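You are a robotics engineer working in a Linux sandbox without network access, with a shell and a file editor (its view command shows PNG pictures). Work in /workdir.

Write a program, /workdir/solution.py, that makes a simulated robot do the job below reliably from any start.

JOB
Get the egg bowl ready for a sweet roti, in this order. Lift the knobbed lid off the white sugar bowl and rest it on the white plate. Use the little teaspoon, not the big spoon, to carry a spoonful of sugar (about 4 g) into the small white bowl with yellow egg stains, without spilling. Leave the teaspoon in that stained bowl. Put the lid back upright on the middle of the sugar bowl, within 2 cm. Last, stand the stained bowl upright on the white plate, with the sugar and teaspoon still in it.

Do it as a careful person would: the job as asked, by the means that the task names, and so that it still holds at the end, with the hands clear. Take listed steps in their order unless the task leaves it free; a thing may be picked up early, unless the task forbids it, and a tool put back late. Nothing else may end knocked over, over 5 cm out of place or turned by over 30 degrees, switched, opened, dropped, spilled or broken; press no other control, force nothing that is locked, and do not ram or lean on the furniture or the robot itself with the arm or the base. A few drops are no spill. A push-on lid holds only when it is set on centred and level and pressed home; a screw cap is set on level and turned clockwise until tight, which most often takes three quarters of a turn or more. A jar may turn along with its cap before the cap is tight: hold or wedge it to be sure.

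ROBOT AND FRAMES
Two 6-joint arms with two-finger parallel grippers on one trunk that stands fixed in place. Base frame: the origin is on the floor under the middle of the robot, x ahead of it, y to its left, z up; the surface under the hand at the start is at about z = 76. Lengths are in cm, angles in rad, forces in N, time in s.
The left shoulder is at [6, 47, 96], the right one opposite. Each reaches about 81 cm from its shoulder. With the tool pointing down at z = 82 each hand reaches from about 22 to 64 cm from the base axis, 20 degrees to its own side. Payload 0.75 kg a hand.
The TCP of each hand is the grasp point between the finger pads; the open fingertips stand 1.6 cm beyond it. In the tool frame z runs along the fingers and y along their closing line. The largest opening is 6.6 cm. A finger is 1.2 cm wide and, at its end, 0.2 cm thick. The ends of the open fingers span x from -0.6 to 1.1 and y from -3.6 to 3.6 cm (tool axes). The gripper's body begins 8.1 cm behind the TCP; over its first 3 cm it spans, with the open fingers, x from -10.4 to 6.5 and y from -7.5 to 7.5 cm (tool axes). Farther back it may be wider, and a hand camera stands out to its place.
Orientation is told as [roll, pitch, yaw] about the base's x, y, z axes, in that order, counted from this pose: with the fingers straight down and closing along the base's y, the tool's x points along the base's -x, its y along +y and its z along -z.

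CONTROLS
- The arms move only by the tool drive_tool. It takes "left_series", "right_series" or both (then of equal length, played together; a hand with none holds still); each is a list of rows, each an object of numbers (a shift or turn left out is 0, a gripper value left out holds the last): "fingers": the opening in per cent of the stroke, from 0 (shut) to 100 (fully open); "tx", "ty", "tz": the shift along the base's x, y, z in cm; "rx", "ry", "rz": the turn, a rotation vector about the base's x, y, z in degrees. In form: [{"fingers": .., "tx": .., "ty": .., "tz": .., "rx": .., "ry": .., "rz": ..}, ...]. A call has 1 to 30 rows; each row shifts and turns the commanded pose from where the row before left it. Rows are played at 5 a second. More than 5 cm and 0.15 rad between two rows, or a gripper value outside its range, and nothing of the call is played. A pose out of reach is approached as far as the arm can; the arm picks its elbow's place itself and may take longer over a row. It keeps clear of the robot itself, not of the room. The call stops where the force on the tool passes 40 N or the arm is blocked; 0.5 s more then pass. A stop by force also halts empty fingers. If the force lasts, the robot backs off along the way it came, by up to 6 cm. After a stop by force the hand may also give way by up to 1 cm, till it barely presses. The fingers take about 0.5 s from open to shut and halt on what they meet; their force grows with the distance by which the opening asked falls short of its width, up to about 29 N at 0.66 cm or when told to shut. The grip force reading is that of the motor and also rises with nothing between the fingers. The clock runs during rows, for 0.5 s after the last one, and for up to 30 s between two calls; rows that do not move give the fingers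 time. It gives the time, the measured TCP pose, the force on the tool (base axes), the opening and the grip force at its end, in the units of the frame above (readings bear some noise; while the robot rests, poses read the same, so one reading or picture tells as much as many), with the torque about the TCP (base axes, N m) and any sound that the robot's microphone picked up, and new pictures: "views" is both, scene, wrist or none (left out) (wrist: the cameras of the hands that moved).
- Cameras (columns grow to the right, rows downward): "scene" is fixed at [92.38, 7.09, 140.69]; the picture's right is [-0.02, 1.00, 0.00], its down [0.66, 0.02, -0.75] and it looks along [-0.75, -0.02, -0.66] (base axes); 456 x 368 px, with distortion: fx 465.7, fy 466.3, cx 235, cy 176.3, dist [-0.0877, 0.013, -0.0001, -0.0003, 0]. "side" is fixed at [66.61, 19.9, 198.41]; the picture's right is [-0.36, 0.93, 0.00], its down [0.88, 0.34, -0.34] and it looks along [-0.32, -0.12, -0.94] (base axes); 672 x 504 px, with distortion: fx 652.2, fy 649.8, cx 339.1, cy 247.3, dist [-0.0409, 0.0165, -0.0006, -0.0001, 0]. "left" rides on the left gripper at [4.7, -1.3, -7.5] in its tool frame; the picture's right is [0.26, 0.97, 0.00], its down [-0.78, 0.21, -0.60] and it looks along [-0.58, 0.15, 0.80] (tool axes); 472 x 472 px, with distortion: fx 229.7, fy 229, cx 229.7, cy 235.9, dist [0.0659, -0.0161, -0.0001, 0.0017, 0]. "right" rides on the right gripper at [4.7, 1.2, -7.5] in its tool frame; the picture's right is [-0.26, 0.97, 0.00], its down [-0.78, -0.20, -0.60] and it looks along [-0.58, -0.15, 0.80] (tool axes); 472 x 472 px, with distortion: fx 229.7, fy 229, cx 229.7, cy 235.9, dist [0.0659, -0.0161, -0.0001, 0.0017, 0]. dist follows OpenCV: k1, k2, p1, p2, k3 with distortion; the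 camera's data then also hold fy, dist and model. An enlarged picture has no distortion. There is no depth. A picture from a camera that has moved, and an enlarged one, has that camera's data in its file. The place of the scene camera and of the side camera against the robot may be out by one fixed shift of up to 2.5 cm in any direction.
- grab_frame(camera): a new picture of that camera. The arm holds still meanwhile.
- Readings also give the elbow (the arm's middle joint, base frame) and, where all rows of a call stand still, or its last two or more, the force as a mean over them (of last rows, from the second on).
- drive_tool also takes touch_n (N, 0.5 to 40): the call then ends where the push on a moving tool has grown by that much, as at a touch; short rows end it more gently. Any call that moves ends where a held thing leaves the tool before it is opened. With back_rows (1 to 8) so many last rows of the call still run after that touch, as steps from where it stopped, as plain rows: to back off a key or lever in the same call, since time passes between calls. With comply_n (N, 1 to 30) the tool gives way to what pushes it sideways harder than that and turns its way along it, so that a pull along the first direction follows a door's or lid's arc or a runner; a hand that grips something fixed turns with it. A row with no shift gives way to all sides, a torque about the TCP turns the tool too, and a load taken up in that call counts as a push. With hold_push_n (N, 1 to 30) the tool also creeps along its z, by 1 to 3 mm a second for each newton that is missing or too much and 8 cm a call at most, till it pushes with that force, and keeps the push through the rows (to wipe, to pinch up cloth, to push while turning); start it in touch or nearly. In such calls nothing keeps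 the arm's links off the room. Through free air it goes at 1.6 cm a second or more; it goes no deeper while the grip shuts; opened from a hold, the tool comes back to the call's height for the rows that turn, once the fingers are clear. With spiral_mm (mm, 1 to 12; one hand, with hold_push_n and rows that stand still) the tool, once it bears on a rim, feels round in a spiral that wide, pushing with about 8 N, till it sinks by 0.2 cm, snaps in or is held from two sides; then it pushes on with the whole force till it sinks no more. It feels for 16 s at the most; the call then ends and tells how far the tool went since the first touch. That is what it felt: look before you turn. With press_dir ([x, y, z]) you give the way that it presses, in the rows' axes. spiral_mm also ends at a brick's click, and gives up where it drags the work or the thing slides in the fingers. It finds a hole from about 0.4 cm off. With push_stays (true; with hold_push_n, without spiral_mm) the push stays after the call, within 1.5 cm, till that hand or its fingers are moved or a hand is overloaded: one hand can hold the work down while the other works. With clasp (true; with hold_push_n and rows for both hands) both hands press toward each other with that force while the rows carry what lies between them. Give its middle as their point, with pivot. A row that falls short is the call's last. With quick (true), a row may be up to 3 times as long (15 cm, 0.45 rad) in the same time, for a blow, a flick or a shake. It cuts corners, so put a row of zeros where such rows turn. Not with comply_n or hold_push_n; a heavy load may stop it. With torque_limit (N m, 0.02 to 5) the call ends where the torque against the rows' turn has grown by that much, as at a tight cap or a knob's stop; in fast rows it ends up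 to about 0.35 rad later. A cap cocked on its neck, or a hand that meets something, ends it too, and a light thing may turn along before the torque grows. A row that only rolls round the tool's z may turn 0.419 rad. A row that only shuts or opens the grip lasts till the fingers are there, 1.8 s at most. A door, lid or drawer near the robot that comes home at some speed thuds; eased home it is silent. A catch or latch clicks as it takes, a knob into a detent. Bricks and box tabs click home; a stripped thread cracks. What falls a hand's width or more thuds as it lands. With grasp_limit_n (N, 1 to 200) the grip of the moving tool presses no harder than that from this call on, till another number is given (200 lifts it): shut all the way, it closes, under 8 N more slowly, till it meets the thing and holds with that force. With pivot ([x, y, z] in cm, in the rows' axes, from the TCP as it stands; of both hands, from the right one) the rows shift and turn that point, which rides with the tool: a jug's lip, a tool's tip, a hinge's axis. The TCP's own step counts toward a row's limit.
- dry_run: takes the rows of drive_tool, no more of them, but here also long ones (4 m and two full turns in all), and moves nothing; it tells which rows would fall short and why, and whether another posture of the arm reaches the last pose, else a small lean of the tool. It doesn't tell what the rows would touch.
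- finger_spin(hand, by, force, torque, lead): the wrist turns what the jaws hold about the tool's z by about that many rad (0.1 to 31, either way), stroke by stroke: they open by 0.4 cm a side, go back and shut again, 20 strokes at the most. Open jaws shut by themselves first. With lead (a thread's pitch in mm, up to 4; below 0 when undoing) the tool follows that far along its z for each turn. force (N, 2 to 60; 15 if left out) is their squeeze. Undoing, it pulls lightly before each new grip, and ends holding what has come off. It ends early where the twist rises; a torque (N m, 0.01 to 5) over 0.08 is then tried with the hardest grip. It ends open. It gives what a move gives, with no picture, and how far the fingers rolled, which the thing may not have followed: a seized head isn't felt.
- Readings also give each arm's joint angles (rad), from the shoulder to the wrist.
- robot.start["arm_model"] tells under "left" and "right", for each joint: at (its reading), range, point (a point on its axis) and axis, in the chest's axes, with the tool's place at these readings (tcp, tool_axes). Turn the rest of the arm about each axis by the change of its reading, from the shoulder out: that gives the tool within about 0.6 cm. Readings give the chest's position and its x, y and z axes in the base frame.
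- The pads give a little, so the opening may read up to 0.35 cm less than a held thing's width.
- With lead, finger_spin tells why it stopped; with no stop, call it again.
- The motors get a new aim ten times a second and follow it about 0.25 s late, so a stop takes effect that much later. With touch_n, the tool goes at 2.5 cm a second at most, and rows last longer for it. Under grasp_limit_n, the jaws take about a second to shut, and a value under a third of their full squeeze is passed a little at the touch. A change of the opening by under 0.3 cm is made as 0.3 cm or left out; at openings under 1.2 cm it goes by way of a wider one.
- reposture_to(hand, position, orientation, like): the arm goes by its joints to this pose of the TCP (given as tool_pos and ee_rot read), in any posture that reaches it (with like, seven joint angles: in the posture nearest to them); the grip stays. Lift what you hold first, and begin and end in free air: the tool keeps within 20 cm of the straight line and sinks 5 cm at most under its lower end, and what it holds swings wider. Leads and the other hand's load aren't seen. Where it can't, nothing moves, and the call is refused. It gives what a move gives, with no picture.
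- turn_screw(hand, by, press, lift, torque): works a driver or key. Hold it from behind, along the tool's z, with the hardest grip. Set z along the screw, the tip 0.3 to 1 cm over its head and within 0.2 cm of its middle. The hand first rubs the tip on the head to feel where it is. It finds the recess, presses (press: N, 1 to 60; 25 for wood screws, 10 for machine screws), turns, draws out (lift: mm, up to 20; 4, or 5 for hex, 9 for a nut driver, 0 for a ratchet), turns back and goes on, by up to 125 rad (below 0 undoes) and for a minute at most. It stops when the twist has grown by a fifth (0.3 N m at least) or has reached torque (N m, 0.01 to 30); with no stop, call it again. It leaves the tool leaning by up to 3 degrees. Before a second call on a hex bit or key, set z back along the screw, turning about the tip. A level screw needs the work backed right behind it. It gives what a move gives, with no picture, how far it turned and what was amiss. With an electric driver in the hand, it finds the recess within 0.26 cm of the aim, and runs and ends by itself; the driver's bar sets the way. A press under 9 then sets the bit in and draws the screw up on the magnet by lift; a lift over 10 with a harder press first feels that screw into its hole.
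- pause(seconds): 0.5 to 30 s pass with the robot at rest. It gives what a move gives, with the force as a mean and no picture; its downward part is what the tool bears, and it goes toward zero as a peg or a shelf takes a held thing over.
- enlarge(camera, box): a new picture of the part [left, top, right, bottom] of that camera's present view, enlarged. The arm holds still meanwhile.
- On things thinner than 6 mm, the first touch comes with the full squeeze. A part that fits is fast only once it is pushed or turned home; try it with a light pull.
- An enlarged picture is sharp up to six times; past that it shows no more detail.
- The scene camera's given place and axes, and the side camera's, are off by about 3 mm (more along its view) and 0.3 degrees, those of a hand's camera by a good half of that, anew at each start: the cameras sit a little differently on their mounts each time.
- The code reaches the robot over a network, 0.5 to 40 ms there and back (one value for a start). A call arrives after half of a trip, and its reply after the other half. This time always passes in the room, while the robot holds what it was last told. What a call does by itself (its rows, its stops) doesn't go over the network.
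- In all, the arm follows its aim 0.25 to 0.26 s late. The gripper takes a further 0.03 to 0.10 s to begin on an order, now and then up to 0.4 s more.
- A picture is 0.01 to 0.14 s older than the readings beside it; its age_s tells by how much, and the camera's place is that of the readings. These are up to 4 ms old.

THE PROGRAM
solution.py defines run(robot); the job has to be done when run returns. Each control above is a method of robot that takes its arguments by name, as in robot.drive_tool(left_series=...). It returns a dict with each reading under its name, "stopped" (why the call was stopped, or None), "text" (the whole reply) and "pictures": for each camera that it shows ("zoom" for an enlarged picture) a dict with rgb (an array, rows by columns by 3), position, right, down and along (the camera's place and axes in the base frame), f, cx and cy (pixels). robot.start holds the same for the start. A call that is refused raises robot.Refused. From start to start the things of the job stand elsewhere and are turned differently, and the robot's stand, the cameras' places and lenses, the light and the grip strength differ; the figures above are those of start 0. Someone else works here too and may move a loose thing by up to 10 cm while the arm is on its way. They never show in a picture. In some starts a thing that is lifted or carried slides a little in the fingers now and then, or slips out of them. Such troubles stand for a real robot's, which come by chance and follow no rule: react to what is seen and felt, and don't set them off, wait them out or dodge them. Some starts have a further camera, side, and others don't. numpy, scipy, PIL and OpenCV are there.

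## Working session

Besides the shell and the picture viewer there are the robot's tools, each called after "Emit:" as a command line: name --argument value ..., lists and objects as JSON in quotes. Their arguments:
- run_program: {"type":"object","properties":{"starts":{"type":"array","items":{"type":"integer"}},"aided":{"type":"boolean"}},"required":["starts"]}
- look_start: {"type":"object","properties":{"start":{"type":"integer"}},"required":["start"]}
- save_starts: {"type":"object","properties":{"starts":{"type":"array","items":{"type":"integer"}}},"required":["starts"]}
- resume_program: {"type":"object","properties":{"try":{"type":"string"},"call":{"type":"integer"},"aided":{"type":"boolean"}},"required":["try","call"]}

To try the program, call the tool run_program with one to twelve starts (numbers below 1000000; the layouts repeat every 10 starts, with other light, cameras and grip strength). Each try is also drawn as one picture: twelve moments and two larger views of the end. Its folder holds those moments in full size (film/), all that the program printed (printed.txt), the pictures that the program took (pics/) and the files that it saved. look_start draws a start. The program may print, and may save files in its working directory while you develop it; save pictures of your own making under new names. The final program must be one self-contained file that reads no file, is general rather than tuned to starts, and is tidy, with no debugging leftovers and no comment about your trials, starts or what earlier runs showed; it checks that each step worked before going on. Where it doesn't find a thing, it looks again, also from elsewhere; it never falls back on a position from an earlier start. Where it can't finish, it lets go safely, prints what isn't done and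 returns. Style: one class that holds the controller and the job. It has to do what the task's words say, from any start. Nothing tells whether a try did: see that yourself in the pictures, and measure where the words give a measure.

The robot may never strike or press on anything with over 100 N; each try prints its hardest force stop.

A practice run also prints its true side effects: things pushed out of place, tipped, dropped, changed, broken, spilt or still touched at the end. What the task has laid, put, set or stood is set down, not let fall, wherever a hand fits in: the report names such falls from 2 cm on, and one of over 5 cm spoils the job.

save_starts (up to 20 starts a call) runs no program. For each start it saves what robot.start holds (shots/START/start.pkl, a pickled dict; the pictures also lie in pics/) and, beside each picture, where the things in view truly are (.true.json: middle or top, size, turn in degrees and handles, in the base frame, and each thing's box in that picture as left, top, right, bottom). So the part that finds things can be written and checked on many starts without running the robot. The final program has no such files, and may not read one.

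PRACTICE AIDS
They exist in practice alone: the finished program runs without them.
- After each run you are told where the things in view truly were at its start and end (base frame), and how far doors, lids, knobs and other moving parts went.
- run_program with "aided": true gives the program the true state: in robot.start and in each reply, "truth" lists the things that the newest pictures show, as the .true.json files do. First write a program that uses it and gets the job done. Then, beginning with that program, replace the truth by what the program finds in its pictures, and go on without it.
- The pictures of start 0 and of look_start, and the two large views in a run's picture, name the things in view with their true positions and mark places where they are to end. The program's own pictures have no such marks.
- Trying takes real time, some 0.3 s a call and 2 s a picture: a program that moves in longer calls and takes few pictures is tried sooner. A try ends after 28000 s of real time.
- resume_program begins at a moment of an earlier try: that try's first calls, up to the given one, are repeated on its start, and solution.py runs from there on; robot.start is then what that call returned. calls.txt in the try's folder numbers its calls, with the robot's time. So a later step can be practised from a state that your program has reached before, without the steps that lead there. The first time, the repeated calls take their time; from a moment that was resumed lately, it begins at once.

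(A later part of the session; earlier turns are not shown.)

```bash
cd /workdir && wc -l core.py dev.py && sed -n 1,420p core.py
```

```text
 1489 core.py
   76 dev.py
 1565 total
"""Sugar for a sweet roti: lid to the plate, a spoonful into the egg bowl, lid back, bowl to the plate.

Lengths are in cm, angles in rad, poses are 4 x 4 matrices in the base frame.
"""
from contextlib import suppress
from functools import partial
from itertools import chain, islice, product
from types import SimpleNamespace

import cv2
import numpy as np
from scipy.spatial import cKDTree
from scipy.spatial.transform import Rotation

TABLE = 76.0
HANDS = ("left", "right")
JOINTS = [0, 1, 3, 4, 5, 6]
MIRROR = {"right": np.ones(6), "left": np.array([-1.0, 1, 1, -1, 1, -1])}
DOWN = np.diag([-1.0, 1, -1, 1])

# Cross-sections (radius, height) of the round things; the lid's is drawn as it sits on the pot.
PROFILES = {
    "pot": [(0, 0), (2.5, 0), (2.7, .21), (3.42, .93), (4.22, 2.15), (4.5, 3.13), (4.33, 4.44), (3.8, 5.7),
            (3.76, 6), (3.9, 6.3), (3.9, 6.58), (3.52, 6.58), (3.49, 6.1), (3.42, 5.6), (4, 4.4), (4.2, 3.2),
            (3.9, 2), (3, 1), (2, .6), (0, .6)],
    "lid": [(0, 6.3), (2.9, 6.3), (3, 5.8), (3.2, 5.8), (3.2, 6.5), (3.81, 6.54), (3.91, 6.72), (3.77, 6.79),
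            (2.5, 7.35), (1, 7.7), (.56, 7.86), (.51, 8.16), (.83, 8.45), (1, 8.77), (.82, 9.34), (.31, 9.4),
            (0, 9.4)],
    "bowl": [(0, 0), (2.62, 0), (2.8, .31), (3.71, 1.2), (4.82, 2.66), (5.61, 4.48), (6.09, 5.93), (5.99, 6.1),
             (5.8, 6.1), (5.62, 5.76), (5.14, 4.42), (4.4, 2.7), (3.3, 1.4), (2.3, .9), (0, .9)],
    "plate": [(0, 0), (4.6, 0), (4.8, .2), (6, 1.1), (8.2, 1.7), (8.5, 1.99), (8.4, 2), (8, 1.97), (5.98, 1.54),
              (5.37, 1.18), (4.67, .66), (4, .6), (0, .6)],
}
# The teaspoon as it lies on the table, from the handle's end to the tip: (along, half width, height).
SPOON = np.array([(-7, 0, .22), (-6.92, .25, .2), (-6.7, .41, .15), (-6.2, .47, .1), (-5, .45, .13),
                  (-4, .41, .24), (-3, .37, .42), (-2, .33, .63), (-.5, .27, .95), (1, .2, 1.2), (1.8, .19, 1.27),
                  (2.35, .3, 1.1), (2.6, .7, .98), (3.1, 1.12, .9), (3.8, 1.38, .86), (4.5, 1.42, .86),
                  (5.3, 1.3, .9), (6, 1.05, .96), (6.6, .62, 1.03), (6.88, .25, 1.08), (6.95, 0, 1.1)])

SPOON_SPINE = np.array([(u, 0, np.interp(u, SPOON[:, 0], SPOON[:, 2])) for u in np.linspace(-6.6, 2, 12)])
SPOON_HOLLOW = np.array([(u, side * v, .8) for u, v in ((3.3, .6), (4.4, .9), (5.5, .7), (6.4, .2)) for side in (-1, 0, 1)])
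SPOON_SURROUND = [SPOON[[2, 5, 6, 8, 9, 13, 15, 17]] * [1, side, .7] + [0, side, 0] for side in (-1, 1)] + [
    np.array([(-9, 0, .2), (-8, 0, .2), (8, 0, 1), (9, 0, 1)])]
SPOON_TIP = np.array([7, 0, 1.1])
BIG_SPOON = np.diag([1.21, 1.31, 1, 1])
LABELS = {"pot": "sugar bowl", "lid": "lid", "bowl": "egg bowl", "plate": "plate", "spoon": "teaspoon"}
# The height of each thing's underside in its own frame, and of the seat that a support offers it.
FOOT = {"pot": 0, "lid": 5.8, "bowl": 0, "plate": 0, "spoon": 0}
SEAT = {"pot": 5.8, "plate": .6, None: 0}
OPENING = {"lid": 4.0, "bowl": 3.0, "spoon": 2.6}
WIDTHS = {"lid": (.7, 2.4), "bowl": (.05, 1.2), "spoon": (.2, 1.1)}
# The share of its outline that has to lie on edges for a thing to count as seen in place, and as found anew.
SURE = {"pot": .45, "lid": .45, "bowl": .5, "plate": .5, "spoon": .4}
FOUND = {"pot": .52, "lid": .55, "bowl": .6, "plate": .62, "spoon": .45}
WORK_MIDDLE = np.array([42, 3, TABLE])
WORK_TILES = [np.array([x, y, TABLE]) for x in (35, 54) for y in (0, -20, 20)]

# The spoon's way through the sugar: (its tip beyond the pot's axis, the tip's height, pitch in degrees).
SCOOP_HOVER = (1.5, 8.5, 35)
SCOOP_STEEP = np.array([(1.6, 6, 45), (.4, 3.6, 55.5), (.75, 1.45, 56), (2.15, 1.35, 48.5)])
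SCOOP_FLAT = np.array([(1.9, 6, 36), (2, 3.6, 42), (2.3, 2.2, 44), (2.8, 1.7, 43.5)])
SCOOP_OUT = [(3, 2.05, 41), (3.2, 3, 34), (3.1, 4, 27), (2.7, 5, 21), (2.3, 6.3, 10), (2.3, 7.5, 0), (2.3, 9, -3)]

# Boxes round the gripper in the tool frame: x from and to, width beyond the opening, z from and to.
GRIPPER_BODY = (-10.4, 6.5, 7.5, -22, -8.1)
FINGER_BOXES = ((-2, 2.9, 4.2, -8.1, -4.5), (-1.3, 2, 2.2, -4.5, -1.5), (-.6, 1.1, .8, -1.5, 1.6))
DECK_EDGE = np.array([(18.5, y, z) for y in range(-58, 59, 2) for z in (78, 81, 84.5)])

# Six entries of the estimated state for each of these.
SLOTS = {name: slice(6 * i, 6 * i + 6) for i, name in enumerate(
    ("left", "right", "left play", "right play", "scene", "side", "pot", "lid", "bowl", "plate", "spoon"))}
JOINT_OFFSET = np.radians([.8, 1.3, 1.8, 3, 3, 3])
SLIDE = np.array([.15, .02, .15, .01, .05, .01])
JOINT_PLAY = np.radians([.1, .12, .2, .5, .4, .4])
FIXED_CAMERA = np.array([1.5, 1.5, 1.8, .005, .005, .005])

# A joint rests this far behind its command, whichever way it went, and sags by so much besides.
JOINT_LAG = np.array([3, 4.5, 8.5, 2.5, 5.5, 2.5]) / 1000
JOINT_SAG = np.array([0, -2, 7.5, 0, 2, 0]) / 1000
BIAS_LIMIT = np.array([4, 20, 16, 3, 16, 3]) / 1000


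class Setback(Exception):
    """A step has not gone as it should; it may be tried again."""


def shift(x=0.0, y=0.0, z=0.0):
    pose = np.eye(4)
    pose[:3, 3] = x, y, z
    return pose


def turn(x=0.0, y=0.0, z=0.0):
    pose = np.eye(4)
    pose[:3, :3] = cv2.Rodrigues(np.array([x, y, z], float))[0]
    return pose


def nudge(vector):
    return shift(*vector[:3]) @ turn(*vector[3:])


def inverse(pose):
    return np.linalg.inv(pose)


def apply(pose, points):
    return np.asarray(points, float) @ pose[:3, :3].T + pose[:3, 3]


def rotation_between(a, b):
    """The rotation vector, in base axes, that turns pose a into pose b."""
    return Rotation.from_matrix(b[:3, :3] @ a[:3, :3].T).as_rotvec()


def blend(a, b, part):
    pose = turn(*(part * rotation_between(a, b))) @ a
    pose[:3, 3] = a[:3, 3] + part * (b[:3, 3] - a[:3, 3])
    return pose


def wrap(angle):
    return (angle + np.pi) % (2 * np.pi) - np.pi


def bearing(vector):
    return float(np.arctan2(vector[1], vector[0]))


def unit(vectors):
    return vectors / (np.linalg.norm(vectors, axis=-1, keepdims=True) + 1e-12)


def tool_pose(point, heading, tilt, spin=0.0):
    """Fingers down, leaning by tilt so that they point toward heading, then spun about their own axis."""
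    return shift(*point) @ turn(z=heading) @ turn(y=-tilt) @ turn(z=spin) @ DOWN


def rounded(profile):
    points = np.array(profile, float)
    for _ in range(2):
        cut = np.stack([.75 * points[:-1] + .25 * points[1:], .25 * points[:-1] + .75 * points[1:]], 1)
        points = np.vstack([points[:1], cut.reshape(-1, 2), points[-1:]])
    return points


def round_shape(profile):
    points = rounded(profile)
    along = unit(np.gradient(points, axis=0))
    solid = np.zeros((300, 300), np.uint8)
    cv2.fillPoly(solid, [np.round((points * 25 + [0, 10]) * 16).astype(np.int32)], 1, shift=4)
    return SimpleNamespace(section=np.c_[points, along[:, 1], -along[:, 0]],
                           solid=cv2.erode(solid, np.ones((3, 3), np.uint8)) > 0)


def inside(shape, points):
    radius = np.minimum(np.hypot(points[..., 0], points[..., 1]) * 25 + .5, 299).astype(int)
    return shape.solid[np.clip(points[..., 2] * 25 + 10.5, 0, 299).astype(int), radius]


def round_outline(shape, eye):
    """Points and normals of a round thing where its surface turns away from the eye."""
    angles = np.linspace(0, 2 * np.pi, 73)
    section = shape.section
    facing = (section[:, 2:3] * (np.hypot(*eye[:2]) * np.cos(angles) - section[:, :1])
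              + section[:, 3:] * (eye[2] - section[:, 1:2]))
    i, j = np.nonzero(facing[:-1, :-1] * facing[1:, :-1] < 0)
    part = (facing[i, j] / (facing[i, j] - facing[i + 1, j]))[:, None]
    k, m = np.nonzero(facing[:, :-1] * facing[:, 1:] < 0)
    cut = np.vstack([section[i] * (1 - part) + section[i + 1] * part, section[k]])
    angle = bearing(eye) + np.r_[angles[j], angles[m] + angles[1] * facing[k, m] / (facing[k, m] - facing[k, m + 1])]
    out = np.c_[np.cos(angle), np.sin(angle)]
    points, normals = np.c_[out * cut[:, :1], cut[:, 1]], np.c_[out * cut[:, 2:3], cut[:, 3]]
    keep = np.unique(np.round(points / .3), axis=0, return_index=True)[1]
    return points[keep], normals[keep]


def spoon_outline(eye):
    """Points and normals of the spoon's edge, and of its bowl's underside where that turns away from the eye."""
    loop = np.vstack([SPOON, SPOON[-2::-1] * [1, -1, 1]])
    way = np.r_[0, np.cumsum(np.linalg.norm(np.diff(loop, axis=0), axis=1))]
    edge = np.stack([np.interp(np.arange(0, way[-1], .22), way, column) for column in loop.T], 1)
    along = np.roll(edge, -1, 0) - np.roll(edge, 1, 0)
    across = unit(np.cross(along, edge - eye))
    middle, size = np.array([4.62, 0, .92]), np.array([2.25, 1.38, .8])
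    ray = unit((eye - middle) / size)
    level = unit(np.cross(ray, [0, 0, 1]))
    angles = np.linspace(0, 2 * np.pi, 44, endpoint=False)[:, None]
    ring = np.cos(angles) * level + np.sin(angles) * np.cross(ray, level)
    ring = ring[ring[:, 2] < -.45]
    return np.vstack([edge, middle + ring * size]), np.vstack([across, unit(ring / size)])


def surface(profile):
    """Points all over a round thing, about a centimetre apart at most."""
    section = rounded(profile)
    way = np.r_[0, np.cumsum(np.linalg.norm(np.diff(section, axis=0), axis=1))]
    radius, height = (np.interp(np.arange(0, way[-1], .5), way, column) for column in section.T)
    angles = np.linspace(0, 2 * np.pi, 48, endpoint=False)[:, None]
    return np.stack(np.broadcast_arrays(radius * np.cos(angles), radius * np.sin(angles), height), -1).reshape(-1, 3)


def upright(pose):
    return shift(*pose[:3, 3]) @ turn(z=bearing(pose[:, 0]))


def spoon_pose(centre, heading, ahead, height, pitch, roll=0.0):
    """The spoon with its tip so far ahead of a vessel's axis and so high; pitch and roll in degrees."""
    return (shift(*centre) @ turn(z=heading) @ shift(ahead, 0, height) @ turn(y=np.radians(pitch))
            @ turn(x=np.radians(roll)) @ shift(*-SPOON_TIP))


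def between(points, step):
    """Points along a chain of straight lines, about a step apart."""
    points = np.array(points, float)
    parts = [np.linspace(a, b, int(np.abs(b - a).max() / step) + 2)[1:] for a, b in zip(points, points[1:])]
    return np.vstack([points[:1], *parts])


def project(view, points):
    """Pixels of points given in the camera's frame."""
    flat = points[..., :2] / np.maximum(points[..., 2:], .3)
    square = np.minimum((flat * flat).sum(-1, keepdims=True), 2.6)
    k1, k2, p1, p2 = view.dist[:4]
    gain = 1 + square * (k1 + square * k2) + 2 * p1 * flat[..., 1:] + 2 * p2 * flat[..., :1]
    return (flat * gain + square * [p2, p1]) * view.focal + view.centre


def sample(image, pixels):
    """Values of an image at pixels of any shape; zero outside it."""
    flat = np.asarray(pixels, np.float32).reshape(-1, 2)
    grid = np.vstack([flat, np.zeros((1024 - len(flat) % 1024, 2), np.float32)]).reshape(-1, 1024, 2)
    values = cv2.remap(image, grid, None, cv2.INTER_LINEAR)
    return values.reshape((-1,) + image.shape[2:])[:len(flat)].reshape(pixels.shape[:-1] + image.shape[2:])


def edge_field(image, blur):
    """Edge directions as doubled angles, of about unit length on a clean edge whatever its contrast."""
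    smooth = cv2.GaussianBlur(image, (0, 0), blur)
    gx, gy = cv2.Sobel(smooth, -1, 1, 0) / 8, cv2.Sobel(smooth, -1, 0, 1) / 8
    xx, yy, xy = (gx * gx).mean(2), (gy * gy).mean(2), (gx * gy).mean(2)
    power = xx + yy
    scale = .7 * power + np.minimum(cv2.GaussianBlur(power, (0, 0), 2.5 * blur), 2 * power) + 1 / blur ** 2
    return np.dstack([(xx - yy) / scale, 2 * xy / scale])


def doubled(normals):
    return np.stack([normals[..., 0] ** 2 - normals[..., 1] ** 2, 2 * normals[..., 0] * normals[..., 1]], -1)


class SweetRoti:
    """The controller of both arms, the estimate of where things are, and the job."""

    def __init__(self, robot):
        self.robot = robot
        self.now = robot.start
        self.arms = {hand: self.measure_arm(hand) for hand in HANDS}
        self.shapes = {name: round_shape(profile) for name, profile in PROFILES.items()}
        self.surfaces = {name: surface(profile) for name, profile in PROFILES.items()}
        self.surfaces["spoon"] = spoon_outline(np.array([0, 60, 20]))[0]
        self.things = {}
        self.table_points = []
        self.grips = {}
        self.sugar = "pot"
        self.mean = np.zeros(6 * len(SLOTS))
        self.cov = np.eye(len(self.mean)) * 1e-8
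        for hand in HANDS:
            self.forget(hand, JOINT_OFFSET)
            self.forget(hand + " play", JOINT_PLAY)
        for camera in ("scene", "side"):
            self.forget(camera, FIXED_CAMERA)
        self.fixed = [self.view(camera, picture) for camera, picture in robot.start["pictures"].items()
                      if camera in ("scene", "side")]

    # ------------------------------------------------------------------ kinematics

    def measure_arm(self, hand):
        model = self.now["arm_model"][hand]
        shoulder, elbow, wrist = np.array(model["point"])[[1, 3, 5]]
        upper = elbow - shoulder
        return SimpleNamespace(
            shoulder=shoulder + self.now["chest position"], limits=np.array(model["range"])[JOINTS],
            upper=np.linalg.norm(upper), fore=np.linalg.norm(wrist - elbow),
            hand=np.linalg.norm(model["tcp"] - wrist),
            crook=np.arctan2(upper[:2] @ [model["axis"][1][1], -model["axis"][1][0]], upper[2]) - model["at"][1],
            command=None, bias=np.zeros(6), seen_at=None, sighted=False)

    def forward(self, hand, joints):
        arm, q = self.arms[hand], joints * MIRROR[hand]
        return (shift(*arm.shoulder) @ turn(z=q[0]) @ turn(y=q[1] + arm.crook) @ shift(z=arm.upper)
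                @ turn(y=q[2] - arm.crook) @ shift(z=arm.fore)
                @ turn(z=q[3]) @ turn(y=q[4]) @ turn(z=q[5]) @ shift(z=arm.hand))

    def solve(self, hand, pose, near=None):
        """Joint angles for a pose, elbow up; None where the arm is too short.

        Near a straight wrist the fingers' direction gives a little, so that the forearm need not whirl.
        """
        arm, pointing = self.arms[hand], pose[:3, 2]
        for _ in range(2):
            wrist = pose[:3, 3] - arm.hand * pointing - arm.shoulder
            span = np.linalg.norm(wrist)
            if not 12 < span < arm.upper + arm.fore:
                return None
            bend = np.arccos((span ** 2 - arm.upper ** 2 - arm.fore ** 2) / (2 * arm.upper * arm.fore))
            lean = (np.arctan2(np.hypot(*wrist[:2]), wrist[2])
                    - np.arctan2(arm.fore * np.sin(bend), arm.upper + arm.fore * np.cos(bend)))
            forearm = turn(z=bearing(wrist)) @ turn(y=lean + bend)
            a, b, c = (forearm.T @ pose)[:3, 2]
            roll = .5 * np.arctan2(2 * a * b, a * a - b * b + 6e-4)
            if near is not None and abs(roll - near[3] * MIRROR[hand][3]) > 2:
                roll -= np.pi * np.sign(roll - near[3] * MIRROR[hand][3])
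            pitch = np.arctan2(a * np.cos(roll) + b * np.sin(roll), c)
            palm = forearm @ turn(z=roll) @ turn(y=pitch)
            pointing = palm[:3, 2]
        spin = bearing((palm.T @ pose)[:, 0])
        return np.array([bearing(wrist), lean - arm.crook, bend + arm.crook, roll, pitch, spin]) * MIRROR[hand]

    def offsets(self, hand, state=None):
        state = self.mean if state is None else state
        return state[SLOTS[hand]] + state[SLOTS[hand + " play"]]

    def room(self, hand, joints):
        """How far true joint angles are from the joints' stops and from a stretched arm."""
        if joints is None:
            return -1.0
        arm, read = self.arms[hand], joints - self.offsets(hand)
        return min((read - arm.limits[:, 0]).min(), (arm.limits[:, 1] - read).min(),
                   min(joints[2], read[2]) - arm.crook - .25)

    def read_joints(self, hand, reading=None):
        return np.array((reading or self.now)[hand + "_joint angles"])[JOINTS]

    def read_pose(self, hand, reading=None):
        reading = reading or self.now
        roll, pitch, yaw = reading[hand + "_ee_rot"]
        return shift(*reading[hand + "_tool_pos"]) @ turn(z=yaw) @ turn(y=pitch) @ turn(x=roll) @ DOWN

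    def joints(self, hand):
        return self.read_joints(hand) + self.offsets(hand)

    def tool(self, hand, reading=None, state=None):
        """Where the hand truly is."""
        return self.forward(hand, self.read_joints(hand, reading) + self.offsets(hand, state))

    def heading(self, hand, point):
        return bearing(point - self.arms[hand].shoulder)

    def outward(self, hand, point, tilt, spin=0.0):
        """The pose at a point with the fingers leaning away from the shoulder."""
        return tool_pose(point, self.heading(hand, point), tilt, spin)

    def aim(self, hand, local, target, tilt, spin=0.0):
        """The outward pose that brings a point of the tool frame to a target."""
        point = np.array(target, float)
        for _ in range(6):
            point = point + target - apply(self.outward(hand, point, tilt, spin), local)
        return self.outward(hand, point, tilt, spin)

    def joint_path(self, hand, poses, near=None):
        """Joint angles for poses that follow each other closely; None if the arm cannot pass through them."""
        keys = []
        for pose in poses:
            near = self.solve(hand, pose, near)
            if self.room(hand, near) < 0 or (keys and np.abs(near - keys[-1]).max() > 1.5):
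                return None
            keys.append(near)
        return keys

    # ------------------------------------------------------------------ motion

    def command_for(self, hand, joints, way):
        """The command under which the joints come to rest at these readings, having gone the given way."""
        arm, fore = self.arms[hand], joints[1] + joints[2]
        load = np.sin([joints[1] + arm.crook, fore, fore + joints[4] * np.cos(joints[3])]) @ [.45, .4, .15]
        shoulder = load * np.eye(6)[1]
        return joints - JOINT_SAG - .038 * shoulder - arm.bias + way * (JOINT_LAG + .023 * np.abs(shoulder))

    def anchor(self, hand):
        """Give the arm an absolute command where it stands, so that relative rows can be counted from it."""
        arm = self.arms[hand]
        arm.command = self.command_for(hand, self.read_joints(hand), 0)
        pose = self.forward(hand, arm.command)
        self.now = self.robot.reposture_to(
            hand=hand, position=pose[:3, 3].tolist(), like=np.insert(arm.command, 2, 0).tolist(),
            orientation=Rotation.from_matrix((pose @ DOWN)[:3, :3]).as_euler("xyz").tolist())

    def play(self, hand, commands):
        """Send joint commands as rows."""
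        arm = self.arms[hand]
        rows, before = [], self.forward(hand, arm.command)
        for command in commands:
            pose = self.forward(hand, command)
            step = np.r_[pose[:3, 3] - before[:3, 3], np.degrees(rotation_between(before, pose))]
            parts = int(np.ceil(max(np.linalg.norm(step[:3]) / 4.8, np.linalg.norm(step[3:]) / 8.3, 1)))
            rows += [dict(zip(("tx", "ty", "tz", "rx", "ry", "rz"), (step / parts).tolist())) for _ in range(parts)]
            before = pose
        arm.command = commands[-1]
        for first in range(0, len(rows), 30):
            self.now = self.robot.drive_tool(**{hand + "_series": rows[first:first + 30]})
            if self.now["stopped"]:
                arm.command = None
                raise Setback("the %s arm was stopped: %s" % (hand, self.now["stopped"]))

    def follow(self, hand, keys, speed):
        """Go through true joint angles at up to `speed` cm a row, easing in and out and leading each joint's lag."""
        if self.arms[hand].command is None:
            self.anchor(hand)
        keys = np.vstack([self.read_joints(hand), np.array(keys) - self.offsets(hand)])
        length = np.r_[0, np.cumsum(np.linalg.norm(np.diff(keys, axis=0) * [55, 45, 30, 15, 18, 12], axis=1) + 1e-6)]
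        count = int(np.ceil(1.5 * length[-1] / speed)) + 1
        calls = int(np.ceil(count / 28))
        part = np.arange(1, count // calls + 1) / (count // calls)
        for call in range(calls):
            along = length[-1] * (call + part * part * (3 - 2 * part)) / calls
            path = np.stack([np.interp(along, length, column) for column in keys.T], 1)
            commands, resting, way = [], self.read_joints(hand), np.zeros(6)
            for point, ahead in zip(path, np.vstack([path[1:], path[-1]])):
                moves = np.abs(ahead - resting) > .0015
                way = np.where(moves, np.sign(ahead - resting), way)
```

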